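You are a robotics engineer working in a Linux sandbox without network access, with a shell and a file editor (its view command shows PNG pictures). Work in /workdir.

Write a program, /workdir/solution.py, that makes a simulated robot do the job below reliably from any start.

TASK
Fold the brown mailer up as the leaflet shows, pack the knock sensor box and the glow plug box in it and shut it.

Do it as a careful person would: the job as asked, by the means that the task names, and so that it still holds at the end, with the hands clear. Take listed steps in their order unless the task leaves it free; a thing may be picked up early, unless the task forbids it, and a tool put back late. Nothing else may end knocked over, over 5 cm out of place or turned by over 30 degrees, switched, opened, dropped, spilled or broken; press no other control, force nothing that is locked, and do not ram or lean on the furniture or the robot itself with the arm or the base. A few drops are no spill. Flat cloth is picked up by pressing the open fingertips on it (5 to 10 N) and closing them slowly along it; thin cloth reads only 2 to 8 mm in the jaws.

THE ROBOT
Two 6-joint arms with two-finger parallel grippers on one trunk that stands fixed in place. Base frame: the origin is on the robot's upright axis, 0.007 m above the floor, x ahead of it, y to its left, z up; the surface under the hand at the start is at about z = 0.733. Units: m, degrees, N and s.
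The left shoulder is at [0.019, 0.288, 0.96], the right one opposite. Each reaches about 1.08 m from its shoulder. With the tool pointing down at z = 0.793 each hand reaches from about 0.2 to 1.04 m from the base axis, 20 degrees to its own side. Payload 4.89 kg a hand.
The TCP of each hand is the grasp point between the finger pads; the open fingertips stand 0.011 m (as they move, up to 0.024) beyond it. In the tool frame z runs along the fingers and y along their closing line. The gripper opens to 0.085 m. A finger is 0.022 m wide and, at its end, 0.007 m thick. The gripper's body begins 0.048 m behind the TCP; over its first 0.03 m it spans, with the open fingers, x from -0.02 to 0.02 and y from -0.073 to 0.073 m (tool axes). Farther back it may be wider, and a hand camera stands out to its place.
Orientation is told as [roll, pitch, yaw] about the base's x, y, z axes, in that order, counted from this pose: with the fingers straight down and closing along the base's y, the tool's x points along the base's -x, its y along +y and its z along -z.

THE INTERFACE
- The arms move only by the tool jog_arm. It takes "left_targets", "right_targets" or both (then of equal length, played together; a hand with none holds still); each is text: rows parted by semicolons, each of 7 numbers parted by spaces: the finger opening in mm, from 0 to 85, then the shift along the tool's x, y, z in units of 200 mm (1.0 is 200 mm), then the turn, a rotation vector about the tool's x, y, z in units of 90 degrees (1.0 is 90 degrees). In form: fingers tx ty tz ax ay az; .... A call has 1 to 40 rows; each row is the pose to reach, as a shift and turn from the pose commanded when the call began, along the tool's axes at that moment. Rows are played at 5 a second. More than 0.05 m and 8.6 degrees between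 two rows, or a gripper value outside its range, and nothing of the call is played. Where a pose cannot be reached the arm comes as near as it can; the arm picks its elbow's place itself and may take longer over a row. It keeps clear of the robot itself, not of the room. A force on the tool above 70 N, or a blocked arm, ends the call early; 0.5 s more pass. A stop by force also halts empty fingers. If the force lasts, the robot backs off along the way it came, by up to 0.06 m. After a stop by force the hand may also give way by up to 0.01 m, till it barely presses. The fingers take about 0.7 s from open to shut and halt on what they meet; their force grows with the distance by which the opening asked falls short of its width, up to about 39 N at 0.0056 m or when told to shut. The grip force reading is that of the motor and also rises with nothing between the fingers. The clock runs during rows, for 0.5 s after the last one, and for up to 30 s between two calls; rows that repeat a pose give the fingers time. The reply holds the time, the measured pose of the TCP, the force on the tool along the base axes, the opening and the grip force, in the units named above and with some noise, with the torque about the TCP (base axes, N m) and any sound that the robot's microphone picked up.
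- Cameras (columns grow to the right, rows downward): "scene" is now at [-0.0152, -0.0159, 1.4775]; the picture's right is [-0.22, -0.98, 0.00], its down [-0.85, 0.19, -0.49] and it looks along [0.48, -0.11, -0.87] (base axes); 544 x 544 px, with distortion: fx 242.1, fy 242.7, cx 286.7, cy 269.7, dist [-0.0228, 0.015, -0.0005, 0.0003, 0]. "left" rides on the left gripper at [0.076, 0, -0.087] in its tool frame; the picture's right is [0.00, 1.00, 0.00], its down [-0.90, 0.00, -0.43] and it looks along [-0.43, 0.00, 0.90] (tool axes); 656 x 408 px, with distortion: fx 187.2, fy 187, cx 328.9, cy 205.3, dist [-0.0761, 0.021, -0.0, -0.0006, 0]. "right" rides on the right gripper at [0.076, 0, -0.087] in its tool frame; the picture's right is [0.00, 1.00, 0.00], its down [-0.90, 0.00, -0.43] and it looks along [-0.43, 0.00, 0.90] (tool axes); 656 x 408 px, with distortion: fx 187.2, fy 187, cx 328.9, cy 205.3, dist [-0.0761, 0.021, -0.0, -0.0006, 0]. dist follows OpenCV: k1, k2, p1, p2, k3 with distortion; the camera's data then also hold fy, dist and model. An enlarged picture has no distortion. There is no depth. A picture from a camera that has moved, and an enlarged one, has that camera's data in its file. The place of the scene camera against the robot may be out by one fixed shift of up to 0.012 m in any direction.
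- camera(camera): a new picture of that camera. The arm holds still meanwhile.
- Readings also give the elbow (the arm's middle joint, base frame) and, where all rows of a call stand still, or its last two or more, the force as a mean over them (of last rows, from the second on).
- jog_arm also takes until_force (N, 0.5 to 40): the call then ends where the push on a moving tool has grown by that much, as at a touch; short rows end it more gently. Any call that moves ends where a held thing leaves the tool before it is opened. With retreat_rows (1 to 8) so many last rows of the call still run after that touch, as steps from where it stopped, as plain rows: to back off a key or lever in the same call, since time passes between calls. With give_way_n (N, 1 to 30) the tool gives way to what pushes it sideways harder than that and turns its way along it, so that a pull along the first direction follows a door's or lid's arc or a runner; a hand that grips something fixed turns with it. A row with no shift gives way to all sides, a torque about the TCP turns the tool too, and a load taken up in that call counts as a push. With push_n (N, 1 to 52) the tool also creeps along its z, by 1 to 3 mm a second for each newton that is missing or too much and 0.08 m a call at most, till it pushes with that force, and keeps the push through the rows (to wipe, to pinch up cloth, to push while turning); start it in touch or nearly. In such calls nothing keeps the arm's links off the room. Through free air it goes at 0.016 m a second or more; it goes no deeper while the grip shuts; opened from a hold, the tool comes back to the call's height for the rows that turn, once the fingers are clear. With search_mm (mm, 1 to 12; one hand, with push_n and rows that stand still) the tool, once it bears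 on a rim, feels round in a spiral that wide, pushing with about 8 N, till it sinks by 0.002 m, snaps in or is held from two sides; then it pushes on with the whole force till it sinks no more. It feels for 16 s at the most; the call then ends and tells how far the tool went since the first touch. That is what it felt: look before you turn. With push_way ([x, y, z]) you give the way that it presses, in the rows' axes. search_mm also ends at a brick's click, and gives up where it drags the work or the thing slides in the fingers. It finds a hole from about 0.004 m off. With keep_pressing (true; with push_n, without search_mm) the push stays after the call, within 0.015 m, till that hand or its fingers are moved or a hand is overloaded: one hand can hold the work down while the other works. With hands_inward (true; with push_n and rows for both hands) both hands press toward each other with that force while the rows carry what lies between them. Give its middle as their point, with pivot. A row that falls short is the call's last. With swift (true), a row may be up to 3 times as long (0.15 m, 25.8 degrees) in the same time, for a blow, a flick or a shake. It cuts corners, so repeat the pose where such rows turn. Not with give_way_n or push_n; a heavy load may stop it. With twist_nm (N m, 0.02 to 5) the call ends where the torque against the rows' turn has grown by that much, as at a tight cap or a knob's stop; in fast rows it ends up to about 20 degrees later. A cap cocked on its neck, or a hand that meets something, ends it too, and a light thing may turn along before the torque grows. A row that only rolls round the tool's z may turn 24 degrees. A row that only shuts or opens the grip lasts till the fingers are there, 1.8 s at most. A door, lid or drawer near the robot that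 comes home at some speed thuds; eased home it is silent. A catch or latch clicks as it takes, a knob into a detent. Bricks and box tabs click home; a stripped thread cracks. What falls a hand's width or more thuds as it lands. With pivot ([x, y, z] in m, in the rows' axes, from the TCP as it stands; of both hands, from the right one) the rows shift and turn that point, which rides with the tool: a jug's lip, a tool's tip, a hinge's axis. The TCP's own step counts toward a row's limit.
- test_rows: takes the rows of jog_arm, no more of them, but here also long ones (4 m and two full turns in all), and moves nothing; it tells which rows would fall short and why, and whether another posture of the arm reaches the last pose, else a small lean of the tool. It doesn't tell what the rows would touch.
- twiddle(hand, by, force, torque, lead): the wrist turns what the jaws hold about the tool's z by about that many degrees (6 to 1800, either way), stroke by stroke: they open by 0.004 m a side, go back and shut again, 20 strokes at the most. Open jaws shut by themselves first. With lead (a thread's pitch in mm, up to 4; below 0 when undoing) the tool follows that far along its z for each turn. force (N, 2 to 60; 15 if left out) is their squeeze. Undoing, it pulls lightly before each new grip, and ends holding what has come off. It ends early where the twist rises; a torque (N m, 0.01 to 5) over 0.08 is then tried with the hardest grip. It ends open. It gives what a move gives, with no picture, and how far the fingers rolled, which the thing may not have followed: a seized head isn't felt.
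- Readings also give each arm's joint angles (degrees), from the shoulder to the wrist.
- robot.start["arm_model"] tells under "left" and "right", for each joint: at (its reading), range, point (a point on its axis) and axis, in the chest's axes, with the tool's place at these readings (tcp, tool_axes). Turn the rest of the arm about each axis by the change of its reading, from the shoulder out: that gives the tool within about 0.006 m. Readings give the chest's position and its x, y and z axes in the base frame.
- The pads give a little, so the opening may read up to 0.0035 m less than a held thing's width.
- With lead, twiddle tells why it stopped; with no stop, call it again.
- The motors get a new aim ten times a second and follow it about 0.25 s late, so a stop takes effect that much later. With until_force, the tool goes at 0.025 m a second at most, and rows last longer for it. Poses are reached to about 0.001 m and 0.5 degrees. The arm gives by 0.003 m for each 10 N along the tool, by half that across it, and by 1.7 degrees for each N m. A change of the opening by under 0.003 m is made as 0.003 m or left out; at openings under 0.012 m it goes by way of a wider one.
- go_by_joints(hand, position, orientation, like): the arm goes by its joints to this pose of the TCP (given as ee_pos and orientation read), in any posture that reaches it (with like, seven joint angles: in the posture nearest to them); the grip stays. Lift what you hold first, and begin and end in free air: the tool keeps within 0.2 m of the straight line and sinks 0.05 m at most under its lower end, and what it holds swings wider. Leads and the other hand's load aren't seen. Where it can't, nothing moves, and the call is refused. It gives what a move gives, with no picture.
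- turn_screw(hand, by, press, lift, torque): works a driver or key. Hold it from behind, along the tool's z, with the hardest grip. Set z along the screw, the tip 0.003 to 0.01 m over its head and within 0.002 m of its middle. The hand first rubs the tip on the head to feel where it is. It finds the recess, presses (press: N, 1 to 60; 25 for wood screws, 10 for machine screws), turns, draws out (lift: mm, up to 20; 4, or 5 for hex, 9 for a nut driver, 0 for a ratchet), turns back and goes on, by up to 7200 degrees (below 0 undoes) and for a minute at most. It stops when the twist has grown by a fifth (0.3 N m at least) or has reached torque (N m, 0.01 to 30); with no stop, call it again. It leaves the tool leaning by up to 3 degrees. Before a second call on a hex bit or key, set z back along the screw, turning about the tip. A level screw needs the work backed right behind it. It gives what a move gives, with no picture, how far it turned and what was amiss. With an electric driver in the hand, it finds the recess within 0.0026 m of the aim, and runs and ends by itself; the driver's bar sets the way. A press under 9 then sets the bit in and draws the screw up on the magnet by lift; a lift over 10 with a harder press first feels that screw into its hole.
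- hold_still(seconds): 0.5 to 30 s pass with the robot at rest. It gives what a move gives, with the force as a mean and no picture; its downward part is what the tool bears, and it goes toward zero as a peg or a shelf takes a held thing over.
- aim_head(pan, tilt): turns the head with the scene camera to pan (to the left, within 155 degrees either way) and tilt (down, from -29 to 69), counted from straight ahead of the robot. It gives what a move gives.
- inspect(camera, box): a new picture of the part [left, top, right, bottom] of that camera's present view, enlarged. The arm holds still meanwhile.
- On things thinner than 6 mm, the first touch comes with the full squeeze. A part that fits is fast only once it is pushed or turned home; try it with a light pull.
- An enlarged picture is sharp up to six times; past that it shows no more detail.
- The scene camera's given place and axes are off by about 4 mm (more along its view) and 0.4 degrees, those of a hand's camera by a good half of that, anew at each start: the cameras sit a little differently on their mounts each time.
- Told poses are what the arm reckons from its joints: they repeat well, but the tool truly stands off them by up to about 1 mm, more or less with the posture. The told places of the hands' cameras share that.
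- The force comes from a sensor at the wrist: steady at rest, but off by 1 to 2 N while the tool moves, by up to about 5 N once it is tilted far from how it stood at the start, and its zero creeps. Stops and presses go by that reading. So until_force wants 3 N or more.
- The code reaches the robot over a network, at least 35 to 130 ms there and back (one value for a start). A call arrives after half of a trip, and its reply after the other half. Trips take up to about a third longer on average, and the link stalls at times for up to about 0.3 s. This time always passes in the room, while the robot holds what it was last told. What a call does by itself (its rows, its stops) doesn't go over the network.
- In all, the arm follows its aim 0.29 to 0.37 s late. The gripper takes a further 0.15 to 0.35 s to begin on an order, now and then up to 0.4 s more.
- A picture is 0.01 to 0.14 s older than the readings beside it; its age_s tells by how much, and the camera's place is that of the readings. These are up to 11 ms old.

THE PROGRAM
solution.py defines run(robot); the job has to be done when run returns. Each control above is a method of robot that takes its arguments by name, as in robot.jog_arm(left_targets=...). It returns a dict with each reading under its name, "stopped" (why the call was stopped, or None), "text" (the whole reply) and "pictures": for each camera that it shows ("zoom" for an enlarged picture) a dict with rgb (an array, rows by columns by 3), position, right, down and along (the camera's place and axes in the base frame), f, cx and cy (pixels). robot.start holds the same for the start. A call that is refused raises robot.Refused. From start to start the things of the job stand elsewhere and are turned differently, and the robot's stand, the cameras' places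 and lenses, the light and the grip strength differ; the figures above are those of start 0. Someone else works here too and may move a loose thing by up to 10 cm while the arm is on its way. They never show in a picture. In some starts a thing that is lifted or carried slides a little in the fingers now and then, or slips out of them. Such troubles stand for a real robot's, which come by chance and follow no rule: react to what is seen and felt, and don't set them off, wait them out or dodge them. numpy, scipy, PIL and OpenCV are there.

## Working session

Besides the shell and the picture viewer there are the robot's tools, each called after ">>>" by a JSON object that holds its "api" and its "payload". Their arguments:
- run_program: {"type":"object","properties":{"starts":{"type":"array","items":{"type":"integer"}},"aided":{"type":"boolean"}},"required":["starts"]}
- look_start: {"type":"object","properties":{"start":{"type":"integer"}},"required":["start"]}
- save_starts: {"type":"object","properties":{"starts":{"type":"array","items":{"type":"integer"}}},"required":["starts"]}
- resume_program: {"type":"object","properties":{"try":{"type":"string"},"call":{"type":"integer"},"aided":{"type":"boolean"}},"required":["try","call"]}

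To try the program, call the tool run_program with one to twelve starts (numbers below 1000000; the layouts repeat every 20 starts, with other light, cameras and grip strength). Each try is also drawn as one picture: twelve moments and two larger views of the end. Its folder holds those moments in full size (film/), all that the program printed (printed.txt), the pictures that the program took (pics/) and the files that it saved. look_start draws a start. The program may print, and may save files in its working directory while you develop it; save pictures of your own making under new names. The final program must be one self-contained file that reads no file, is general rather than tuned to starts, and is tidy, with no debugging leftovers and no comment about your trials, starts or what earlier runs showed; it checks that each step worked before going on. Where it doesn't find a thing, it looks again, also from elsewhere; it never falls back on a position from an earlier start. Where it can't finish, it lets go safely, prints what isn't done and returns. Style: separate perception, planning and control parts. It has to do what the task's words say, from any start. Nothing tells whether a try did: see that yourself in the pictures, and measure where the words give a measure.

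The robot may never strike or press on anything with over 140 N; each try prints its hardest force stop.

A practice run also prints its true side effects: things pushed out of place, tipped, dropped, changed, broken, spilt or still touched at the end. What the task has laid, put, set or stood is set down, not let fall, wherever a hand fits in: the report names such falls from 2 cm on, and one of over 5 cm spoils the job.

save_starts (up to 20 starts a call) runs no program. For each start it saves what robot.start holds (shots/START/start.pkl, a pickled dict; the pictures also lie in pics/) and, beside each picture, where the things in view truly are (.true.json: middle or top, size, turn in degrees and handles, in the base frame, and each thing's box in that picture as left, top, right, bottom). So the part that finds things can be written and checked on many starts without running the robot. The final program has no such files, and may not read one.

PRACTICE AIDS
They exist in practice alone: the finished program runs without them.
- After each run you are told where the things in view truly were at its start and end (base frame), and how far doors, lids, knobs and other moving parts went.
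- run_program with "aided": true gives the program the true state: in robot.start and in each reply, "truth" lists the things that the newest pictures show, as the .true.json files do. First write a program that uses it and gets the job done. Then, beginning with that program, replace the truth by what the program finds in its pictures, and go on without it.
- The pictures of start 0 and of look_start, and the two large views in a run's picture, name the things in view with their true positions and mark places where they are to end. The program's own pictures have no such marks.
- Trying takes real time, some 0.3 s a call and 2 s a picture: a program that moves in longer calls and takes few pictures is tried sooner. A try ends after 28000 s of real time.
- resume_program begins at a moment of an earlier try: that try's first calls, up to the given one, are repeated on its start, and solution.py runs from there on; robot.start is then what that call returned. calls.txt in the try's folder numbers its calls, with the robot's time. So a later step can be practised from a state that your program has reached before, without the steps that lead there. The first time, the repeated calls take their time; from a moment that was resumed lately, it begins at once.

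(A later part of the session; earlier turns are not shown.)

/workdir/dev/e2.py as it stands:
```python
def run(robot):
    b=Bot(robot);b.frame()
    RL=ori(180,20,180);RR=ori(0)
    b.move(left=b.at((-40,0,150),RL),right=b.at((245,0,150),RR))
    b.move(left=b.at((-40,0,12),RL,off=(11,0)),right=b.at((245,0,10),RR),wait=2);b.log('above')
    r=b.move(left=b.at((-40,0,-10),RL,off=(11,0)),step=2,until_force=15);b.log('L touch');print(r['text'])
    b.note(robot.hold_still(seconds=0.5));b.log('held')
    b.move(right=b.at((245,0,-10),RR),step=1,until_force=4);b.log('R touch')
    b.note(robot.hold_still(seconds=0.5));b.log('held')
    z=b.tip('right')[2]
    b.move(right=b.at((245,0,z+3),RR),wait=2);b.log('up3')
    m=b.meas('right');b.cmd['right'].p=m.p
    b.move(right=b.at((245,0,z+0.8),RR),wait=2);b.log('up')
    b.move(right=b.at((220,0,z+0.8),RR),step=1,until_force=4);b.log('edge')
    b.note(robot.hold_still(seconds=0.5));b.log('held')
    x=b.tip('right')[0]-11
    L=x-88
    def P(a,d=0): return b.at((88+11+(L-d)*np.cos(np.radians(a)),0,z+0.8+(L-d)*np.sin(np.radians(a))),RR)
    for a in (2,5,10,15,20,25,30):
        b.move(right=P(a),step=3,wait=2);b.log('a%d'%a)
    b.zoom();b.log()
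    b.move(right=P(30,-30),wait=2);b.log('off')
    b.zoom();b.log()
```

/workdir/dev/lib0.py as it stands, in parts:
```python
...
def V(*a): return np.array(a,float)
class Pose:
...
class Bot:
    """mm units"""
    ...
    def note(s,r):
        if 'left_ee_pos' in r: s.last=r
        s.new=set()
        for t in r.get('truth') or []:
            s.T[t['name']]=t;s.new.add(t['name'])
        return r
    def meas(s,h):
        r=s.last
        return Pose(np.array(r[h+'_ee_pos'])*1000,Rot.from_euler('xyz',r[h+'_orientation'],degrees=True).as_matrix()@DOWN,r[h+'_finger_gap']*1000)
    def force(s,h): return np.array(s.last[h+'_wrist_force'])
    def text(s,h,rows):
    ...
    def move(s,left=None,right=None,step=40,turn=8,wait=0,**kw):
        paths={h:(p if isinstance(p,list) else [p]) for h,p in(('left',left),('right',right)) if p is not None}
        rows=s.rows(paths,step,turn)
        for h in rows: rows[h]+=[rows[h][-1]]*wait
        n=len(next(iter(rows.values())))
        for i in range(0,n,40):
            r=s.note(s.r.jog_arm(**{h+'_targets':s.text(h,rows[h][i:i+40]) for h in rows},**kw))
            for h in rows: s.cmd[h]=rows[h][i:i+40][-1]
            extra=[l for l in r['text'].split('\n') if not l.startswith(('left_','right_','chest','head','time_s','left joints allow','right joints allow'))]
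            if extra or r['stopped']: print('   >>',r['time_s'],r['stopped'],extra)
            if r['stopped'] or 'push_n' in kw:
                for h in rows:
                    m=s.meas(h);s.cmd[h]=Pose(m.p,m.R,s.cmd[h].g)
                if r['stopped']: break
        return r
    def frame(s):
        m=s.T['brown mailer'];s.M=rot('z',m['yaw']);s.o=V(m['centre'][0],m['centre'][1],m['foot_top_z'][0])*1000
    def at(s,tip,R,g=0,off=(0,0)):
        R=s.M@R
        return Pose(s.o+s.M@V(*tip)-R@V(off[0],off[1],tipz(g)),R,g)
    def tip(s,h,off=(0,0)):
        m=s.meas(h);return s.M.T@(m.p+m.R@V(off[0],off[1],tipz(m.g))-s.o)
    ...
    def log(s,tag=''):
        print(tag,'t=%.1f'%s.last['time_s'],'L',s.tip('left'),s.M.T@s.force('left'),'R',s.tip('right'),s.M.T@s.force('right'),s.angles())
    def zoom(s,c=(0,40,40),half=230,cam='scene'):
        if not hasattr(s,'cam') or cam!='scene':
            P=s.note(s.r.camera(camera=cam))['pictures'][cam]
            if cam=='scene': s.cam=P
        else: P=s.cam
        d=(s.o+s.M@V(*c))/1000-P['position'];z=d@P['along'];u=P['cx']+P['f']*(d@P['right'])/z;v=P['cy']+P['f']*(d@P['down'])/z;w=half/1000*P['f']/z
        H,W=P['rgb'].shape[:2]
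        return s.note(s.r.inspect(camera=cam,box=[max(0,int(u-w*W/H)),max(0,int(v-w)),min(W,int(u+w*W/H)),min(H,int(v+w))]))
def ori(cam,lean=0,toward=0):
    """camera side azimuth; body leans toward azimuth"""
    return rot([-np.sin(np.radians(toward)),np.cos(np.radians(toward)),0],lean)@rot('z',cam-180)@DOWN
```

```bash
cd /workdir; cat $(ls -d runs/*|tail -1)/printed.txt
```

```text
above t=5.1 L [-29.4  -0.6  15.8] [-0.5 -0.7  0.2] R [244.7   0.3   9.7] [ 0.2 -0.   0. ]  | [0. 0. 2.] -81.0 0
   >> 7.6 stopped in row 10 (left hand): the force on the tool changed by as much as was asked; the commanded pose now lies on the row's line, as far along as the tool got ["stopped in row 10 (left hand): the force on the tool changed by as much as was asked; the commanded pose now lies on the row's line, as far along as the tool got"]
L touch t=7.6 L [-29.5  -0.3   6.7] [ 0.2 -0.1  1.9] R [244.7  -0.1   9.9] [ 0.1 -0.  -0.1]  | [0. 0. 2.] -81.0 0
time_s: 7.6
left_ee_pos: [0.5129, 0.0692, 0.7595]
left_orientation: [-0.2, -19.9, -81.1]
left_wrist_force: [-0.1, -0.2, 1.9]
left_ft_torque: [0.02, -0.08, 0.05]
left_finger_gap: 0.0
left_gripper_force: 30.0
left_joint angles: [16.4, 31.6, 0.0, 121.5, 161.8, 72.0, -63.4]
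left_elbow: [0.2721, 0.35, 1.322]
right_ee_pos: [0.5573, -0.2097, 0.7641]
right_orientation: [0.2, -0.1, 98.8]
right_wrist_force: [0.0, -0.1, -0.1]
right_ft_torque: [0.01, 0.01, 0.0]
right_finger_gap: 0.0
right_gripper_force: 29.2
right_joint angles: [8.5, 28.9, 0.0, 117.3, 146.0, 89.9, -90.3]
right_elbow: [0.2619, -0.383, 1.332]
left joints allow a turn about the tool's z of: [110.0, -230.0]
chest position: [-0.0, -0.0001, 0.96]
chest axes: [[1.0, 0.0, 0.0], [0.0, 1.0, 0.0], [0.0, 0.0, 1.0]]
head pan, tilt: [5.5, 57.1]
stopped in row 10 (left hand): the force on the tool changed by as much as was asked; the commanded pose now lies on the row's line, as far along as the tool got
held t=8.7 L [-30.1  -0.5   6.8] [ 0.2 -1.3  3.1] R [244.7  -0.1  10. ] [-0.  -0.2  0. ]  | [0. 0. 2.] -81.0 0
   >> 11.9 stopped in row 13 (right hand): the force on the tool changed by as much as was asked; the commanded pose now lies on the row's line, as far along as the tool got ["stopped in row 13 (right hand): the force on the tool changed by as much as was asked; the commanded pose now lies on the row's line, as far along as the tool got"]
R touch t=11.9 L [-30.2  -0.5   6.8] [-0.3 -0.7  0.6] R [244.8  -0.1   0.1] [-0.2  0.3  0.4]  | [0. 0. 2.] -81.0 0
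held t=12.9 L [-30.2  -0.5   6.8] [-0.4 -0.8  0.3] R [244.8   0.    0.1] [0.  0.1 0.2]  | [0. 0. 2.] -81.0 0
up3 t=14.2 L [-30.1  -0.5   6.8] [-0.2 -0.7  0.3] R [244.8   0.    3.3] [-0.1  0.1  0.1]  | [0. 0. 2.] -81.0 0
up t=15.6 L [-30.1  -0.5   6.8] [-0.3 -0.8  0.3] R [244.9  -0.2   1.1] [-0.1  0.2  0.2]  | [0. 0. 2.] -81.0 0
edge t=21.3 L [-30.1  -0.5   6.9] [-0.4 -0.3  0.4] R [219.9   0.4   0.4] [ 0.8  0.1 -0.1]  | [-10.    0.6   2. ] -82.0 0
held t=22.4 L [-30.1  -0.5   6.8] [-0.4 -0.6  0.2] R [219.9   0.4   0.4] [ 0.4  0.  -0.2]  | [-10.    0.6   2. ] -82.0 0
a2 t=23.8 L [-30.1  -0.5   6.8] [-0.3 -0.8  0.3] R [220.1   0.2   4.3] [ 0.2  0.2 -0.5]  | [-10.    0.6   2. ] -82.0 0
a5 t=25.5 L [-30.1  -0.5   6.8] [-0.3 -0.7  0.2] R [220.    0.1  11.4] [-0.3  0.2 -0.6]  | [-10.    0.6   2. ] -82.0 0
a10 t=27.3 L [-30.1  -0.5   6.8] [-0.2 -0.8  0.2] R [218.    0.3  21.4] [ 0.1  0.2 -0.1]  | [-10.    0.6   2. ] -82.0 0
a15 t=29.2 L [-30.1  -0.5   6.8] [-0.5 -0.5  0.6] R [215.8   0.5  31.8] [-0.5  0.2 -0.4]  | [-10.    0.6   2. ] -82.0 0
a20 t=31.1 L [-30.1  -0.5   6.8] [-0.1 -0.4  0.3] R [212.9   0.   42.1] [ 0.2  0.2 -0.4]  | [-10.    0.6   2. ] -82.0 0
a25 t=32.9 L [-30.1  -0.5   6.8] [-0.2 -0.6  0.4] R [208.6  -0.1  52.1] [ 0.1 -0.1 -0.2]  | [-10.    0.6   2. ] -82.0 0
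a30 t=34.8 L [-30.1  -0.5   6.8] [-0.  -0.7  0.3] R [203.4   0.4  61.4] [-0.1  0.  -0.3]  | [-10.    0.6   2. ] -82.0 0
 t=34.8 L [-30.1  -0.5   6.8] [-0.  -0.7  0.3] R [203.4   0.4  61.4] [-0.1  0.  -0.3]  | [-10.    0.6   2. ] -82.0 0
off t=36.1 L [-29.9  -0.5   6.9] [-0.4 -0.7  0.2] R [230.   -0.4  76. ] [-0.2 -0.2 -0.1]  | [-10.    0.6   2. ] -82.0 0
 t=36.1 L [-29.9  -0.5   6.9] [-0.4 -0.7  0.2] R [230.   -0.4  76. ] [-0.2 -0.2 -0.1]  | [-10.    0.6   2. ] -82.0 0
```

```bash
cd /workdir; python3 - <<'E'
s=open('dev/lib0.py').read()
s=s.replace("if extra or r['stopped']: print('   >>',r['time_s'],r['stopped'],extra)","if extra: out('   >>',r['time_s'],[e.replace('the force on the tool changed by as much as was asked; the commanded pose now lies on the row\\'s line, as far along as the tool got','touch') for e in extra])")
s=s.replace("print(tag,'t=%.1f'%s.last['time_s'],","out(tag,'t=%.0f/%.0f'%(s.last['time_s'],time.time()-T0),")
s=s.replace("DOWN=np","T0=time.time()\ndef out(*a):\n    with open('log.txt','a') as f: print(*a,file=f)\nDOWN=np",1)
open('dev/lib0.py','w').write(s)
s=open('dev/e2.py').read()
s=s.replace(";print(r['text'])","\n    c=b.cmd['left'];b.move(left=Pose(c.p-V(0,0,5),c.R,0))")
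open('dev/e2.py','w').write(s)
E
cat dev/lib0.py dev/e2.py > solution.py; cat > last.sh <<'E'
d=$(ls -d runs/*|tail -1); echo $d; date; cat $d/log.txt; tail -20 $d/printed.txt
E
```

```text
(no output)
```

>>> {"api": "run_program", "payload": {"starts": [9], "aided": true}}

```text
start 9: the program ran to its end; ended at 37 s after 22 calls; force stops 0; side effects: return box is still touched; picture: runs/005_start9/film.png
truly, at the start (base frame, m): brown mailer middle [0.519, 0.032, 0.732], turned -81.0 degrees; knock sensor box middle [0.517, -0.268, 0.739], turned 13.0 degrees; brown mailer inside top [0.523, 0.033, 0.733], turned -81.0 degrees; glow plug box middle [0.469, 0.327, 0.741], turned 121.0 degrees; brown mailer right inner wall middle [0.547, -0.155, 0.732], turned to 0.0 degrees (shut 90.0, open 0.0); brown mailer right wall top middle [0.542, -0.121, 0.732], turned to 0.0 degrees (shut 90.0, open 0.0); brown mailer left lid wing middle [0.676, 0.158, 0.732], turned to 0.0 degrees (shut 90.0, open 0.0); brown mailer right back ear middle [0.621, -0.064, 0.732], turned to 0.0 degrees (shut 90.0, open 0.0); brown mailer right outer wall middle [0.537, -0.087, 0.732], turned to -0.0 degrees (shut 90.0, open 0.0); brown mailer left back ear middle [0.588, 0.154, 0.732], turned to 0.0 degrees (shut 90.0, open 0.0); brown mailer right lid wing middle [0.707, -0.041, 0.732], turned to 0.0 degrees (shut 90.0, open 0.0); brown mailer right front ear middle [0.45, -0.09, 0.732], turned to -0.0 degrees (shut 90.0, open 0.0); brown mailer left inner wall middle [0.49, 0.219, 0.732], turned to 0.0 degrees (shut 90.0, open 0.0); brown mailer left wall top middle [0.495, 0.185, 0.732], turned to 0.0 degrees (shut 90.0, open 0.0); leaflet middle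 [0.922, 0.088, 0.863], turned -89.0 degrees; brown mailer lid middle [0.691, 0.058, 0.732], turned to -0.0 degrees (shut 90.0, open 0.0)
truly, at the end (base frame, m): brown mailer middle [0.518, 0.042, 0.732], turned -82.0 degrees; knock sensor box middle [0.517, -0.268, 0.739], turned 13.0 degrees; brown mailer inside top [0.522, 0.042, 0.733], turned -82.0 degrees; glow plug box middle [0.469, 0.327, 0.741], turned 121.0 degrees; brown mailer front wall middle [0.431, 0.029, 0.732], turned to 0.0 degrees (shut 90.0, open 0.0); brown mailer left outer wall middle [0.501, 0.161, 0.732], turned to 0.0 degrees (shut 90.0, open 0.0); brown mailer back wall middle [0.605, 0.054, 0.732], turned to -0.0 degrees (shut 90.0, open 0.0); brown mailer right inner wall middle [0.545, -0.145, 0.733], turned to 0.1 degrees (shut 90.0, open 0.0); brown mailer left front ear middle [0.417, 0.138, 0.732], turned to 0.0 degrees (shut 90.0, open 0.0); brown mailer left back ear middle [0.588, 0.163, 0.732], turned to 0.0 degrees (shut 90.0, open 0.0); brown mailer right wall top middle [0.54, -0.111, 0.733], turned to 0.3 degrees (shut 90.0, open 0.0); brown mailer left wall top middle [0.496, 0.195, 0.732], turned to -0.0 degrees (shut 90.0, open 0.0); brown mailer right outer wall middle [0.535, -0.077, 0.732], turned to 0.6 degrees (shut 90.0, open 0.0); brown mailer left inner wall middle [0.491, 0.229, 0.732], turned to -0.0 degrees (shut 90.0, open 0.0); brown mailer right front ear middle [0.448, -0.079, 0.732], turned to 0.0 degrees (shut 90.0, open 0.0); brown mailer right back ear middle [0.62, -0.055, 0.732], turned to 0.0 degrees (shut 90.0, open 0.0)
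truly, parts that move: brown mailer right inner wall turns from 90 (shut) to 0 (open) degrees: 0 at the start, 0 to 0.1 on the way, 0.1 at the end; brown mailer right wall top turns from 90 (shut) to 0 (open) degrees: 0 at the start, 0 to 0.3 on the way, 0.3 at the end; brown mailer left lid wing turns from 90 (shut) to 0 (open) degrees: 0 at the start, 0 to 0 on the way, 0 at the end; brown mailer right back ear turns from 90 (shut) to 0 (open) degrees: 0 at the start, 0 to 0 on the way, 0 at the end; brown mailer right outer wall turns from 90 (shut) to 0 (open) degrees: -0 at the start, -0 to 1.5 on the way, 0.6 at the end; brown mailer left back ear turns from 90 (shut) to 0 (open) degrees: 0 at the start, 0 to 0 on the way, 0 at the end; brown mailer right lid wing turns from 90 (shut) to 0 (open) degrees: 0 at the start, 0 to 0 on the way, 0 at the end; brown mailer right front ear turns from 90 (shut) to 0 (open) degrees: -0 at the start, -0 to -0 on the way, 0 at the end
```

```bash
cd /workdir; sh last.sh
```

```text
runs/005_start9
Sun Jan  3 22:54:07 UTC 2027
above t=5/4 L [-30.1   0.   15.8] [-0.2 -1.4  0. ] R [244.6  -0.1  10. ] [-0.1  0.2 -0.1]  | [0. 0. 2.] -81.0 0
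   >> 7.6 ['stopped in row 10 (left hand): touch']
L touch t=8/8 L [-30.1   0.1   6.8] [ 0.1 -0.1  1.9] R [244.7  -0.2  10.1] [ 0.1 -0.   0. ]  | [0. 0. 2.] -81.0 0
held t=10/11 L [-30.1   0.1   6.5] [-0.8 -2.9 13.2] R [244.6  -0.3  10.3] [-0.1 -0.1  0.1]  | [0. 0. 2.] -81.0 0
   >> 12.6 ['stopped in row 12 (right hand): touch']
R touch t=13/16 L [-30.2   0.1   6.8] [-0.2 -0.4  1.8] R [244.6  -0.3   0.2] [0.  0.3 0.3]  | [0. 0. 2.] -81.0 0
held t=14/18 L [-30.2   0.1   6.8] [ 0.2 -0.3  1.2] R [244.7  -0.2   0.2] [0.2 0.2 0.3]  | [0. 0. 2.] -81.0 0
up3 t=15/21 L [-30.2   0.1   6.8] [-0.2 -0.6  1.7] R [244.8  -0.    3.6] [-0.1 -0.1  0. ]  | [0. 0. 2.] -81.0 0
up t=16/23 L [-30.2   0.1   6.8] [ 0.  -0.5  1.1] R [245.7  -0.3   0.2] [ 0.1 -0.6  0. ]  | [0. 0. 2.] -81.0 0
edge t=22/36 L [-30.3   0.1   6.8] [-0.6 -0.5  1.2] R [220.2  -0.1   0.2] [ 1.5  0.2 -0.2]  | [-10.    0.6   2. ] -82.0 0
held t=23/38 L [-30.3   0.1   6.8] [-0.7 -0.8  1. ] R [220.2  -0.1   0.2] [ 1.2  0.2 -0.2]  | [-10.    0.6   2. ] -82.0 0
a2 t=24/41 L [-30.3   0.1   6.8] [-0.4 -0.8  1. ] R [220.2   0.2   4.1] [ 0.3  0.2 -0.8] row=2 | [-10.    0.6   2. ] -82.0 0
a5 t=26/44 L [-30.3   0.1   6.8] [-0.6 -0.7  1.4] R [220.   -0.4  10.6] [-0.3  0.  -0.5] row=1 | [-10.    0.6   2. ] -82.0 0
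a10 t=28/47 L [-30.3   0.1   6.8] [-0.8 -0.9  1.1] R [218.   -0.2  21.4] [ 0.1 -0.  -0.3] row=1 | [-10.    0.6   2. ] -82.0 0
a15 t=30/51 L [-30.3   0.1   6.8] [-0.4 -0.7  1.2] R [215.8   0.2  31.6] [ 0.1  0.1 -0.3] row=1 | [-10.    0.6   2. ] -82.0 0
a20 t=32/54 L [-30.2   0.1   6.8] [-0.6 -0.9  1. ] R [213.2  -0.5  42. ] [ 0.1  0.2 -0.2] row=1 | [-10.    0.6   2. ] -82.0 0
a25 t=34/57 L [-30.2   0.1   6.8] [-0.7 -0.6  1.4] R [209.2  -0.4  50.8] [ 0.4  0.  -0.2] row=1 | [-10.    0.6   2. ] -82.0 0
a30 t=35/61 L [-30.2   0.1   6.8] [-0.5 -1.   1. ] R [203.8  -0.3  61.4] [-0.1  0.  -0.3] row=1 | [-10.    0.6   2. ] -82.0 0
 t=35/62 L [-30.2   0.1   6.8] [-0.5 -1.   1. ] R [203.8  -0.3  61.4] [-0.1  0.  -0.3] row=1 | [-10.    0.6   2. ] -82.0 0
off t=37/65 L [-30.1   0.1   6.8] [-0.7 -0.9  1. ] R [230.   -0.1  75.6] [-0.4  0.1  0.2] row=1 | [-10.    0.6   2. ] -82.0 0
 t=37/65 L [-30.1   0.1   6.8] [-0.7 -0.9  1. ] R [230.   -0.1  75.6] [-0.4  0.1  0.2] row=1 | [-10.    0.6   2. ] -82.0 0
```

```bash
cd /workdir; cat > dev/e2.py <<'E'
def run(robot):
    b=Bot(robot);b.frame()
    RL=ori(180,20,180);RR=ori(0)
    b.move(left=b.at((-40,0,150),RL),right=b.at((245,0,150),RR))
    b.move(left=b.at((-40,0,6),RL,off=(11,0)),right=b.at((236,0,1),RR),wait=2);b.log('above')
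    c=b.cmd['left'];r=b.move(left=c,wait=5,push_n=20,keep_pressing=True,push_way=list(c.R.T@V(0,0,-1)));b.log('L touch')
    b.move(right=b.at((222,0,1),RR),step=1,until_force=4);b.log('edge')
    x=b.tip('right')[0]-11
    L=x-88
    def P(a,d=1): return b.at((88+11+(L-d)*np.cos(np.radians(a)),0,1+(L-d)*np.sin(np.radians(a))),RR)
    for a in (0,2,5,10,20,30,45):
        b.move(right=P(a),step=3,wait=2);b.log('a%d'%a)
    b.zoom();b.log()
    b.move(right=P(45,-30),wait=2);b.log('off')
    b.zoom();b.log()
E
cat dev/lib0.py dev/e2.py > solution.py
```

```text
(no output)
```

>>> {"api": "run_program", "payload": {"starts": [9], "aided": true}}

```text
start 9: the program ran to its end; ended at 26 s after 15 calls; force stops 0; side effects: return box is still touched; picture: runs/006_start9/film.png
truly, at the start (base frame, m): brown mailer middle [0.519, 0.032, 0.732], turned -81.0 degrees; knock sensor box middle [0.517, -0.268, 0.739], turned 13.0 degrees; brown mailer inside top [0.523, 0.033, 0.733], turned -81.0 degrees; glow plug box middle [0.469, 0.327, 0.741], turned 121.0 degrees; brown mailer right inner wall middle [0.547, -0.155, 0.732], turned to 0.0 degrees (shut 90.0, open 0.0); brown mailer right wall top middle [0.542, -0.121, 0.732], turned to 0.0 degrees (shut 90.0, open 0.0); brown mailer left lid wing middle [0.676, 0.158, 0.732], turned to 0.0 degrees (shut 90.0, open 0.0); brown mailer right back ear middle [0.621, -0.064, 0.732], turned to 0.0 degrees (shut 90.0, open 0.0); brown mailer right outer wall middle [0.537, -0.087, 0.732], turned to -0.0 degrees (shut 90.0, open 0.0); brown mailer left back ear middle [0.588, 0.154, 0.732], turned to 0.0 degrees (shut 90.0, open 0.0); brown mailer right lid wing middle [0.707, -0.041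, 0.732], turned to 0.0 degrees (shut 90.0, open 0.0); brown mailer right front ear middle [0.45, -0.09, 0.732], turned to -0.0 degrees (shut 90.0, open 0.0); brown mailer left inner wall middle [0.49, 0.219, 0.732], turned to 0.0 degrees (shut 90.0, open 0.0); brown mailer left wall top middle [0.495, 0.185, 0.732], turned to 0.0 degrees (shut 90.0, open 0.0); leaflet middle [0.922, 0.088, 0.863], turned -89.0 degrees; brown mailer lid middle [0.691, 0.058, 0.732], turned to -0.0 degrees (shut 90.0, open 0.0)
truly, at the end (base frame, m): brown mailer middle [0.519, 0.032, 0.732], turned -81.0 degrees; knock sensor box middle [0.517, -0.268, 0.739], turned 13.0 degrees; brown mailer inside top [0.523, 0.033, 0.733], turned -81.0 degrees; glow plug box middle [0.469, 0.327, 0.741], turned 121.0 degrees; brown mailer left outer wall middle [0.501, 0.151, 0.732], turned to 0.0 degrees (shut 90.0, open 0.0); brown mailer front wall middle [0.432, 0.019, 0.732], turned to 0.0 degrees (shut 90.0, open 0.0); brown mailer back wall middle [0.606, 0.046, 0.732], turned to 0.0 degrees (shut 90.0, open 0.0); brown mailer left front ear middle [0.417, 0.127, 0.732], turned to 0.0 degrees (shut 90.0, open 0.0); brown mailer left back ear middle [0.588, 0.154, 0.732], turned to 0.0 degrees (shut 90.0, open 0.0); brown mailer left wall top middle [0.495, 0.185, 0.732], turned to -0.0 degrees (shut 90.0, open 0.0); brown mailer right inner wall middle [0.548, -0.155, 0.733], turned to 0.7 degrees (shut 90.0, open 0.0); brown mailer right wall top middle [0.543, -0.121, 0.732], turned to 0.5 degrees (shut 90.0, open 0.0); brown mailer left inner wall middle [0.49, 0.219, 0.732], turned to -0.0 degrees (shut 90.0, open 0.0); brown mailer right outer wall middle [0.537, -0.087, 0.732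], turned to 0.0 degrees (shut 90.0, open 0.0); brown mailer right front ear middle [0.45, -0.09, 0.732], turned to 0.0 degrees (shut 90.0, open 0.0); brown mailer right back ear middle [0.621, -0.063, 0.732], turned to 0.0 degrees (shut 90.0, open 0.0)
truly, parts that move: brown mailer right inner wall turns from 90 (shut) to 0 (open) degrees: 0 at the start, 0 to 3.6 on the way, 0.7 at the end; brown mailer right wall top turns from 90 (shut) to 0 (open) degrees: 0 at the start, 0 to 4 on the way, 0.5 at the end; brown mailer left lid wing turns from 90 (shut) to 0 (open) degrees: 0 at the start, 0 to 0 on the way, 0 at the end; brown mailer right back ear turns from 90 (shut) to 0 (open) degrees: 0 at the start, 0 to 0 on the way, 0 at the end; brown mailer right outer wall turns from 90 (shut) to 0 (open) degrees: -0 at the start, -0 to 6.1 on the way, 0 at the end; brown mailer left back ear turns from 90 (shut) to 0 (open) degrees: 0 at the start, 0 to 0 on the way, 0 at the end; brown mailer right lid wing turns from 90 (shut) to 0 (open) degrees: 0 at the start, 0 to 0 on the way, 0 at the end; brown mailer right front ear turns from 90 (shut) to 0 (open) degrees: -0 at the start, -0 to -0 on the way, 0 at the end
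```

```bash
cd /workdir; sh last.sh
```

```text
runs/006_start9
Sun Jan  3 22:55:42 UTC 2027
above t=5/4 L [-29.6   0.2  10.2] [-0.5 -1.3  0.2] R [235.9   0.    0.6] [ 0.2 -0.1  0.2]  | [0. 0. 2.] -81.0 0
L touch t=7/7 L [-29.5  -0.6   6.3] [-1.4 -4.7 19.9] R [235.9  -0.4   0.9] [-0.1  0.   0.1]  | [0. 0. 2.] -81.0 0
   >> 9.3 ['stopped in row 9 (right hand): touch']
edge t=9/12 L [-29.5  -0.6   6.3] [-1.6 -4.7 20. ] R [230.3  -0.5   1. ] [ 0.8  0.2 -0.1]  | [0. 0. 2.] -81.0 0
a0 t=10/15 L [-29.5  -0.6   6.3] [-1.5 -4.7 19.8] R [230.3  -0.1   1.1] [ 3.3 -1.1  0.2]  | [0. 0. 2.] -81.0 0
a2 t=12/19 L [-29.7  -0.6   6.3] [-2.3 -4.7 20.1] R [229.7   0.3   5.8] [ 2.8  0.1 -0.2] row=2 rwt=1 | [0. 0. 2.] -81.0 0
a5 t=14/22 L [-29.7  -0.6   6.3] [-2.3 -4.4 20. ] R [229.4   0.2  12.2] [ 2.7  0.6 -0.2] riw=2 row=3 rwt=2 | [0. 0. 2.] -81.0 0
a10 t=16/26 L [-29.7  -0.5   6.3] [-2.2 -4.8 20. ] R [227.7  -0.2  23.7] [ 1.8  0.1 -0.4] riw=4 row=6 rwt=4 | [0. 0. 2.] -81.0 0
a20 t=18/30 L [-29.7  -0.5   6.3] [-2.  -4.3 19.9] R [221.   -0.1  46.1] [-0.2 -0.1 -0.2] riw=1 | [0. 0. 2.] -81.0 0
a30 t=21/35 L [-29.7  -0.5   6.3] [-2.  -4.4 20.1] R [212.    0.4  66.5] [0.1 0.2 0. ] riw=1 | [0. 0. 2.] -81.0 0
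a45 t=24/41 L [-29.7  -0.5   6.3] [-2.  -4.3 20. ] R [191.1  -0.2  93.4] [ 0.1  0.1 -0.3] riw=1 | [0. 0. 2.] -81.0 0
 t=24/42 L [-29.7  -0.5   6.3] [-2.  -4.3 20. ] R [191.1  -0.2  93.4] [ 0.1  0.1 -0.3] riw=1 | [0. 0. 2.] -81.0 0
off t=26/44 L [-29.7  -0.5   6.3] [-2.1 -4.8 20.4] R [213.1  -0.4 114.6] [-0.4  0.4  0. ] riw=1 | [0. 0. 2.] -81.0 0
 t=26/45 L [-29.7  -0.5   6.3] [-2.1 -4.8 20.4] R [213.1  -0.4 114.6] [-0.4  0.4  0. ] riw=1 | [0. 0. 2.] -81.0 0
```

```bash
cd /workdir; cat > dev/e3.py <<'E'
def sin(a): return np.sin(np.radians(a))
def cos(a): return np.cos(np.radians(a))
def run(robot):
    b=Bot(robot);b.frame()
    RL=ori(180,30,180);RR=ori(-90)
    b.move(left=b.at((-70,35,150),RL),right=b.at((50,-135,150),RR))
    E=(-11,0)
    b.move(left=b.at((-70,35,6),RL,off=(11,0)),right=b.at((50,-124,1),RR,off=E),wait=2);b.log('above')
    c=b.cmd['left'];r=b.move(left=c,wait=5,push_n=20,keep_pressing=True,push_way=list(c.R.T@V(0,0,-1)));b.log('L touch')
    def P(a,d=1.5): return b.at((50,-56.5-63*cos(a)-1.5*sin(a)+d,1+58*sin(a)),RR,off=E)
    def Q(a,r=45): return b.at((50,-56.5-r*cos(a)-1.5*sin(a),1.5+r*sin(a)-1.5*cos(a)),RR,off=E)
    b.move(right=P(0),step=2);b.log('edge')
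    b.move(right=[P(a) for a in range(0,21,4)],wait=2);b.log('20')
    b.move(right=[P(a) for a in range(24,41,4)],wait=2);b.log('40')
    b.move(right=Q(90),step=6,wait=3);b.log('90');out(b.last['right_mean force'])
    back=b.at((50,-125,25),RR,off=E)
    b.move(right=back,step=12,wait=2);b.log('off');out(b.last['right_mean force'])
    for A in (110,130,150,170):
        b.move(right=[Q(90)]+[Q(a) for a in range(100,A+1,10)],step=12,wait=3);b.log(A);out(b.last['right_mean force'])
        b.move(right=[Q(a) for a in range(A,89,-10)]+[back],step=12);b.log('off')
    b.note(robot.hold_still(seconds=10));b.log('10s')
    b.zoom();b.log()
E
cat dev/lib0.py dev/e3.py > solution.py
```

```text
(no output)
```

>>> {"api": "run_program", "payload": {"starts": [9], "aided": true}}

```text
start 9: the program ran to its end; ended at 54 s after 19 calls; force stops 0; side effects: return box is still touched; picture: runs/007_start9/film.png
truly, at the start (base frame, m): brown mailer middle [0.519, 0.032, 0.732], turned -81.0 degrees; knock sensor box middle [0.517, -0.268, 0.739], turned 13.0 degrees; brown mailer inside top [0.523, 0.033, 0.733], turned -81.0 degrees; glow plug box middle [0.469, 0.327, 0.741], turned 121.0 degrees; brown mailer right inner wall middle [0.547, -0.155, 0.732], turned to 0.0 degrees (shut 90.0, open 0.0); brown mailer right wall top middle [0.542, -0.121, 0.732], turned to 0.0 degrees (shut 90.0, open 0.0); brown mailer left lid wing middle [0.676, 0.158, 0.732], turned to 0.0 degrees (shut 90.0, open 0.0); brown mailer right back ear middle [0.621, -0.064, 0.732], turned to 0.0 degrees (shut 90.0, open 0.0); brown mailer right outer wall middle [0.537, -0.087, 0.732], turned to -0.0 degrees (shut 90.0, open 0.0); brown mailer left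 back ear middle [0.588, 0.154, 0.732], turned to 0.0 degrees (shut 90.0, open 0.0); brown mailer right lid wing middle [0.707, -0.041, 0.732], turned to 0.0 degrees (shut 90.0, open 0.0); brown mailer right front ear middle [0.45, -0.09, 0.732], turned to -0.0 degrees (shut 90.0, open 0.0); brown mailer left inner wall middle [0.49, 0.219, 0.732], turned to 0.0 degrees (shut 90.0, open 0.0); brown mailer left wall top middle [0.495, 0.185, 0.732], turned to 0.0 degrees (shut 90.0, open 0.0); leaflet middle [0.922, 0.088, 0.863], turned -89.0 degrees; brown mailer lid middle [0.691, 0.058, 0.732], turned to -0.0 degrees (shut 90.0, open 0.0)
truly, at the end (base frame, m): brown mailer middle [0.52, 0.032, 0.732], turned -81.0 degrees; knock sensor box middle [0.517, -0.268, 0.739], turned 13.0 degrees; brown mailer inside top [0.524, 0.032, 0.733], turned -81.0 degrees; glow plug box middle [0.469, 0.327, 0.741], turned 121.0 degrees; brown mailer left outer wall middle [0.501, 0.15, 0.732], turned to 0.0 degrees (shut 90.0, open 0.0); brown mailer left back ear middle [0.588, 0.154, 0.732], turned to 0.0 degrees (shut 90.0, open 0.0); brown mailer front wall middle [0.433, 0.018, 0.733], turned to 1.2 degrees (shut 90.0, open 0.0); brown mailer right front ear middle [0.451, -0.09, 0.733], turned to 0.0 degrees (shut 90.0, open 0.0); brown mailer left wall top middle [0.496, 0.185, 0.732], turned to -0.0 degrees (shut 90.0, open 0.0); brown mailer back wall middle [0.607, 0.045, 0.732], turned to 0.0 degrees (shut 90.0, open 0.0); brown mailer left inner wall middle [0.49, 0.219, 0.732], turned to -0.0 degrees (shut 90.0, open 0.0); brown mailer left front ear middle [0.417, 0.127, 0.733], turned to 0.0 degrees (shut 90.0, open 0.0); brown mailer left lid wing middle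 [0.677, 0.158, 0.732], turned to 0.0 degrees (shut 90.0, open 0.0); brown mailer lid middle [0.692, 0.059, 0.732], turned to -0.0 degrees (shut 90.0, open 0.0); brown mailer right outer wall middle [0.539, -0.087, 0.732], turned to -0.0 degrees (shut 90.0, open 0.0); brown mailer right wall top middle [0.544, -0.121, 0.732], turned to 0.0 degrees (shut 90.0, open 0.0)
truly, parts that move: brown mailer right inner wall turns from 90 (shut) to 0 (open) degrees: 0 at the start, 0 to 0 on the way, 0 at the end; brown mailer right wall top turns from 90 (shut) to 0 (open) degrees: 0 at the start, 0 to 0 on the way, 0 at the end; brown mailer left lid wing turns from 90 (shut) to 0 (open) degrees: 0 at the start, 0 to 0 on the way, 0 at the end; brown mailer right back ear turns from 90 (shut) to 0 (open) degrees: 0 at the start, 0 to 0 on the way, 0 at the end; brown mailer right outer wall turns from 90 (shut) to 0 (open) degrees: -0 at the start, -0 to -0 on the way, -0 at the end; brown mailer left back ear turns from 90 (shut) to 0 (open) degrees: 0 at the start, 0 to 0 on the way, 0 at the end; brown mailer right lid wing turns from 90 (shut) to 0 (open) degrees: 0 at the start, 0 to 0 on the way, 0 at the end; brown mailer right front ear turns from 90 (shut) to 0 (open) degrees: -0 at the start, -0 to -0 on the way, 0 at the end
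```

```bash
cd /workdir; sh last.sh
```

```text
runs/007_start9
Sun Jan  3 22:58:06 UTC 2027
above t=5/4 L [-60.6  34.8  11.2] [-0.5 -1.3  0.4] R [  50.2 -134.8    1. ] [-0.1  0.1  0.3]  | [0. 0. 2.] -81.0 0
L touch t=7/7 L [-60.4  34.9   8. ] [-0.6 -6.4 20.7] R [  50.3 -135.1    1.3] [0.  0.1 0.5]  | [0. 0. 2.] -81.0 0
edge t=8/11 L [-60.4  35.1   8. ] [-0.6 -5.6 20. ] R [  50.2 -130.     1. ] [ 0.5 -2.5  0.2]  | [0. 0. 2.] -81.0 0
20 t=10/15 L [-60.3  35.2   8. ] [-0.6 -5.6 20. ] R [  49.8 -125.8   21.1] [-0.1 -0.2 -0.3] fw=1 | [0.2 1.  2. ] -81.0 0
40 t=12/19 L [-60.3  35.2   8. ] [-0.2 -5.3 19.9] R [  49.8 -115.3   38.4] [0.  0.1 0. ] fw=1 | [0.2 1.  2. ] -81.0 0
90 t=15/23 L [-60.3  35.3   8. ] [-0.3 -5.3 20.2] R [ 49.4 -68.9  46.8] [ 0.1 -0.1  0.1] fw=1 | [0.2 1.  2. ] -81.0 0
[-0.1, -0.06, 0.1]
off t=17/27 L [-60.3  35.3   8. ] [-0.3 -5.  20.1] R [  50.1 -136.    25.1] [-0.   0.4  0. ] fw=1 | [0.2 1.  2. ] -81.0 0
[0.14, -0.12, -0.01]
110 t=20/31 L [-60.3  35.3   8. ] [-0.5 -4.9 20.3] R [ 49.2 -54.   44.3] [ 0.1 -0.   0.2] fw=1 | [0.2 1.  2. ] -81.0 0
[0.02, -0.04, 0.05]
off t=23/35 L [-60.3  35.4   8. ] [-0.1 -4.6 19.8] R [  49.9 -136.4   25.1] [-0.1  0.1  0. ] fw=1 | [0.2 1.  2. ] -81.0 0
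130 t=26/41 L [-60.3  35.4   8. ] [-0.  -4.8 20.3] R [ 49.9 -39.5  37. ] [-0.  -0.3  0. ] fw=1 | [0.2 1.  2. ] -81.0 0
[-0.16, 0.19, 0.09]
off t=29/45 L [-60.3  35.4   8. ] [-0.6 -4.8 20.5] R [  49.7 -136.4   25.3] [-0.2  0.3 -0.1] fw=1 | [0.2 1.  2. ] -81.0 0
150 t=32/51 L [-60.2  35.6   8. ] [-0.4 -4.3 20. ] R [ 50.3 -30.   25.3] [-0.1  0.1  0.4] fw=1 | [0.2 1.  2. ] -81.0 0
[0.17, 0.06, 0.3]
off t=36/57 L [-60.2  35.6   8. ] [-0.4 -4.4 20. ] R [  49.9 -136.3   25.3] [0.  0.3 0. ] fw=1 | [0.2 1.  2. ] -81.0 0
170 t=40/64 L [-60.1  35.6   8. ] [-0.1 -4.1 19.8] R [ 49.5 -23.5  10.9] [-0.4  0.2  0.4] fw=1 | [0.2 1.  2. ] -81.0 0
[-0.16, 0.24, 0.16]
off t=44/70 L [-60.2  35.7   8. ] [-0.2 -4.  19.5] R [  49.9 -136.    25.2] [-0.2  0.2  0.1] fw=1 | [0.2 1.  2. ] -81.0 0
10s t=54/85 L [-60.1  35.8   8. ] [-0.3 -4.1 19.9] R [  49.8 -136.    25.4] [-0.1  0.4  0.1] fw=1 | [0.2 1.  2. ] -81.0 0
 t=54/87 L [-60.1  35.8   8. ] [-0.3 -4.1 19.9] R [  49.8 -136.    25.4] [-0.1  0.4  0.1] fw=1 | [0.2 1.  2. ] -81.0 0
```

```bash
cd /workdir; python3 - <<'E'
s=open('dev/lib0.py').read()
s=s.replace("def force(s,h): return np.array(s.last[h+'_wrist_force'])","def force(s,h): return np.array(s.last.get(h+'_mean force',s.last[h+'_wrist_force']))")
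s+="def sin(a): return np.sin(np.radians(a))\ndef cos(a): return np.cos(np.radians(a))\n"
open('dev/lib0.py','w').write(s)
E
cat > dev/e3.py <<'E'
def run(robot):
    b=Bot(robot);b.frame()
    RL=ori(150,30,150);RR=ori(-90);X=22
    b.move(left=b.at((-20,45,150),RL),right=b.at((X,-135,150),RR))
    E=(-11,0)
    b.move(left=b.at((-20,45,6),RL,off=(11,0)),right=b.at((X,-124,1),RR,off=E),wait=2);b.log('above')
    c=b.cmd['left'];r=b.move(left=c,wait=5,push_n=30,keep_pressing=True,push_way=list(c.R.T@V(0,0,-1)));b.log('L touch')
    def P(a,d=2.5): return b.at((X,-56.5-63*cos(a)-1.5*sin(a)+d,1+58*sin(a)),RR,off=E)
    def Q(a,r=45): return b.at((X,-56.5-r*cos(a)-1.5*sin(a),1.5+r*sin(a)-1.5*cos(a)),RR,off=E)
    b.move(right=P(0),step=2,wait=3);b.log('edge')
    for a in (2,5,10,15,20,30,40):
        b.move(right=P(a),step=3,wait=4);b.log(a)
    if b.T['brown mailer front wall']['now']<20: return
    b.move(right=Q(90),step=6,wait=3);b.log('90')
    back=b.at((X,-125,25),RR,off=E)
    b.move(right=back,step=12,wait=2);b.log('off')
    for A in (110,130,150,170):
        b.move(right=[Q(90)]+[Q(a) for a in range(100,A+1,10)],step=12,wait=3);b.log(A)
        b.move(right=[Q(a) for a in range(A,89,-10)]+[back],step=12);b.log('off')
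    b.note(robot.hold_still(seconds=10));b.log('10s')
    b.zoom();b.log()
E
cat dev/lib0.py dev/e3.py > solution.py
```

```text
(no output)
```

>>> {"api": "run_program", "payload": {"starts": [9], "aided": true}}

```text
start 9: the program ran to its end; ended at 23 s after 11 calls; force stops 0; side effects: return box is still touched; picture: runs/008_start9/film.png
truly, at the start (base frame, m): brown mailer middle [0.519, 0.032, 0.732], turned -81.0 degrees; knock sensor box middle [0.517, -0.268, 0.739], turned 13.0 degrees; brown mailer inside top [0.523, 0.033, 0.733], turned -81.0 degrees; glow plug box middle [0.469, 0.327, 0.741], turned 121.0 degrees; brown mailer right inner wall middle [0.547, -0.155, 0.732], turned to 0.0 degrees (shut 90.0, open 0.0); brown mailer right wall top middle [0.542, -0.121, 0.732], turned to 0.0 degrees (shut 90.0, open 0.0); brown mailer left lid wing middle [0.676, 0.158, 0.732], turned to 0.0 degrees (shut 90.0, open 0.0); brown mailer right back ear middle [0.621, -0.064, 0.732], turned to 0.0 degrees (shut 90.0, open 0.0); brown mailer right outer wall middle [0.537, -0.087, 0.732], turned to -0.0 degrees (shut 90.0, open 0.0); brown mailer left back ear middle [0.588, 0.154, 0.732], turned to 0.0 degrees (shut 90.0, open 0.0); brown mailer right lid wing middle [0.707, -0.041, 0.732], turned to 0.0 degrees (shut 90.0, open 0.0); brown mailer right front ear middle [0.45, -0.09, 0.732], turned to -0.0 degrees (shut 90.0, open 0.0); brown mailer left inner wall middle [0.49, 0.219, 0.732], turned to 0.0 degrees (shut 90.0, open 0.0); brown mailer left wall top middle [0.495, 0.185, 0.732], turned to 0.0 degrees (shut 90.0, open 0.0); leaflet middle [0.922, 0.088, 0.863], turned -89.0 degrees; brown mailer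 lid middle [0.691, 0.058, 0.732], turned to -0.0 degrees (shut 90.0, open 0.0)
truly, at the end (base frame, m): brown mailer middle [0.52, 0.032, 0.732], turned -81.0 degrees; knock sensor box middle [0.517, -0.268, 0.739], turned 13.0 degrees; brown mailer inside top [0.524, 0.033, 0.733], turned -81.0 degrees; glow plug box middle [0.469, 0.327, 0.741], turned 121.0 degrees; brown mailer back wall middle [0.607, 0.046, 0.732], turned to 0.0 degrees (shut 90.0, open 0.0); brown mailer front wall middle [0.433, 0.018, 0.732], turned to 1.0 degrees (shut 90.0, open 0.0); brown mailer left back ear middle [0.588, 0.154, 0.732], turned to 0.0 degrees (shut 90.0, open 0.0); brown mailer right front ear middle [0.451, -0.09, 0.732], turned to 0.0 degrees (shut 90.0, open 0.0); brown mailer left outer wall middle [0.501, 0.151, 0.732], turned to 0.0 degrees (shut 90.0, open 0.0); brown mailer lid middle [0.692, 0.059, 0.732], turned to -0.0 degrees (shut 90.0, open 0.0); brown mailer right back ear middle [0.622, -0.063, 0.732], turned to 0.0 degrees (shut 90.0, open 0.0); brown mailer left wall top middle [0.496, 0.185, 0.732], turned to -0.0 degrees (shut 90.0, open 0.0); brown mailer left front ear middle [0.417, 0.127, 0.732], turned to 0.0 degrees (shut 90.0, open 0.0); brown mailer right outer wall middle [0.538, -0.086, 0.732], turned to 0.0 degrees (shut 90.0, open 0.0); brown mailer left lid wing middle [0.677, 0.158, 0.732], turned to 0.0 degrees (shut 90.0, open 0.0); brown mailer left inner wall middle [0.49, 0.219, 0.732], turned to -0.0 degrees (shut 90.0, open 0.0)
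truly, parts that move: brown mailer right inner wall turns from 90 (shut) to 0 (open) degrees: 0 at the start, 0 to 0 on the way, 0 at the end; brown mailer right wall top turns from 90 (shut) to 0 (open) degrees: 0 at the start, 0 to 0 on the way, 0 at the end; brown mailer left lid wing turns from 90 (shut) to 0 (open) degrees: 0 at the start, 0 to 0 on the way, 0 at the end; brown mailer right back ear turns from 90 (shut) to 0 (open) degrees: 0 at the start, 0 to 0 on the way, 0 at the end; brown mailer right outer wall turns from 90 (shut) to 0 (open) degrees: -0 at the start, -0 to -0 on the way, 0 at the end; brown mailer left back ear turns from 90 (shut) to 0 (open) degrees: 0 at the start, 0 to 0 on the way, 0 at the end; brown mailer right lid wing turns from 90 (shut) to 0 (open) degrees: 0 at the start, 0 to 0 on the way, 0 at the end; brown mailer right front ear turns from 90 (shut) to 0 (open) degrees: -0 at the start, -0 to -0 on the way, 0 at the end
```

```bash
cd /workdir; sh last.sh
```

```text
runs/008_start9
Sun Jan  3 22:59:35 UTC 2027
above t=6/5 L [-11.9  40.1  11.7] [ 0.6 -1.1  0.2] R [  21.6 -134.5    0.9] [-0.3  0.7 -0.2]  | [0. 0. 2.] -81.0 0
L touch t=7/8 L [-11.7  40.2   8. ] [-2.  -7.2 22.4] R [  21.5 -135.1    1.2] [-0.1  0.3  0.2]  | [0. 0. 2.] -81.0 0
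edge t=10/12 L [-12.   40.8   8. ] [-2.9 -7.4 28.5] R [  21.7 -129.8    1. ] [ 0.7 -4.   0.3]  | [0. 0. 2.] -81.0 0
2 t=11/16 L [-11.9  41.2   8. ] [-2.8 -7.2 28.4] R [  22.1 -130.     2.9] [-0.1 -3.8 -0.7] fw=2 | [0.2 1.  2. ] -81.0 0
5 t=13/20 L [-11.9  41.3   8. ] [-2.2 -7.4 30.6] R [  22.  -129.6    5.5] [-0.1 -3.4 -1. ] fw=4 | [0.2 1.  2. ] -81.0 0
10 t=15/23 L [-11.9  41.3   8. ] [-1.9 -7.4 31.3] R [  22.  -127.2   11. ] [-0.  -0.1  0. ] fw=1 | [0.2 1.  2. ] -81.0 0
15 t=17/26 L [-11.8  41.4   8. ] [-1.9 -7.3 31.3] R [  22.  -126.3   15.7] [-0.  -0.2 -0.4] fw=1 | [0.2 1.  2. ] -81.0 0
20 t=19/29 L [-11.8  41.4   8. ] [-1.8 -7.3 31.3] R [  22.1 -124.4   21.2] [-0.1 -0.2 -0.2] fw=1 | [0.2 1.  2. ] -81.0 0
30 t=21/32 L [-11.8  41.4   8. ] [-1.8 -7.1 31.2] R [  21.2 -120.7   30.3] [ 0.1  0.  -0.2] fw=1 | [0.2 1.  2. ] -81.0 0
40 t=23/36 L [-11.8  41.5   8. ] [-1.7 -7.1 31.3] R [  21.8 -114.6   38.4] [-0.1 -0.1 -0.3] fw=1 | [0.2 1.  2. ] -81.0 0
```

```bash
cd /workdir; cat > dev/e3.py <<'E'
def run(robot):
    b=Bot(robot);b.frame()
    RL=ori(-90)
    b.move(left=b.at((0,30,100),RL,85),right=b.at((250,-100,150),RL));b.move(left=b.at((0,30,0),RL,85),wait=2);b.log('press')
    b.move(left=b.at((0,15,0),RL,85),step=3);b.log('drag')
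    b.move(left=b.at((15,15,0),RL,85),step=3);b.log('drag')
    b.move(left=b.at((15,15,0),ori(-99),85),turn=3);b.log('turn')
    b.move(left=b.at((15,15,30),ori(-99),85));b.log('up')
    b.frame()
    RL=ori(150,30,150);RR=ori(-90);X=22
    b.move(left=b.at((-20,45,50),RL),right=b.at((X,-135,50),RR))
    E=(-11,0)
    b.move(left=b.at((-20,45,6),RL,off=(11,0)),right=b.at((X,-122,1),RR,off=E),wait=2);b.log('above')
    c=b.cmd['left'];r=b.move(left=c,wait=5,push_n=30,keep_pressing=True,push_way=list(c.R.T@V(-.3,0,-1)));b.log('L touch')
    def Q(a,r=45): return b.at((X,-56.5-r*cos(a)-1.5*sin(a),1.5+r*sin(a)-1.5*cos(a)),RR,off=E)
    c=b.cmd['right'];way=list(c.R.T@b.M@V(0,1,0))
    b.move(right=c,wait=4,push_n=9,push_way=way,keep_pressing=True);b.log('edge')
    for dz in (3,3,3,3,5,5):
        c=b.cmd['right'];b.move(right=Pose(c.p+V(0,0,dz),c.R,0),step=3,wait=3,push_n=9,push_way=way,keep_pressing=True);b.log(dz)
        if b.T['brown mailer front wall']['now']>30: break
    if b.T['brown mailer front wall']['now']<15: return
    b.move(right=Q(90,25),step=6,wait=3);b.log('90')
    back=b.at((X,-125,25),RR,off=E)
    b.move(right=back,step=12,wait=2);b.log('off');b.cmd['right'].p=b.meas('right').p
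    for A in (110,130,150,170):
        b.move(right=[Q(90)]+[Q(a) for a in range(100,A+1,10)],step=12,wait=3);b.log(A)
        b.move(right=[Q(a) for a in range(A,89,-10)]+[back],step=12);b.log('off')
    b.note(robot.hold_still(seconds=10));b.log('10s')
    b.zoom();b.log()
E
cat dev/lib0.py dev/e3.py > solution.py
```

```text
(no output)
```

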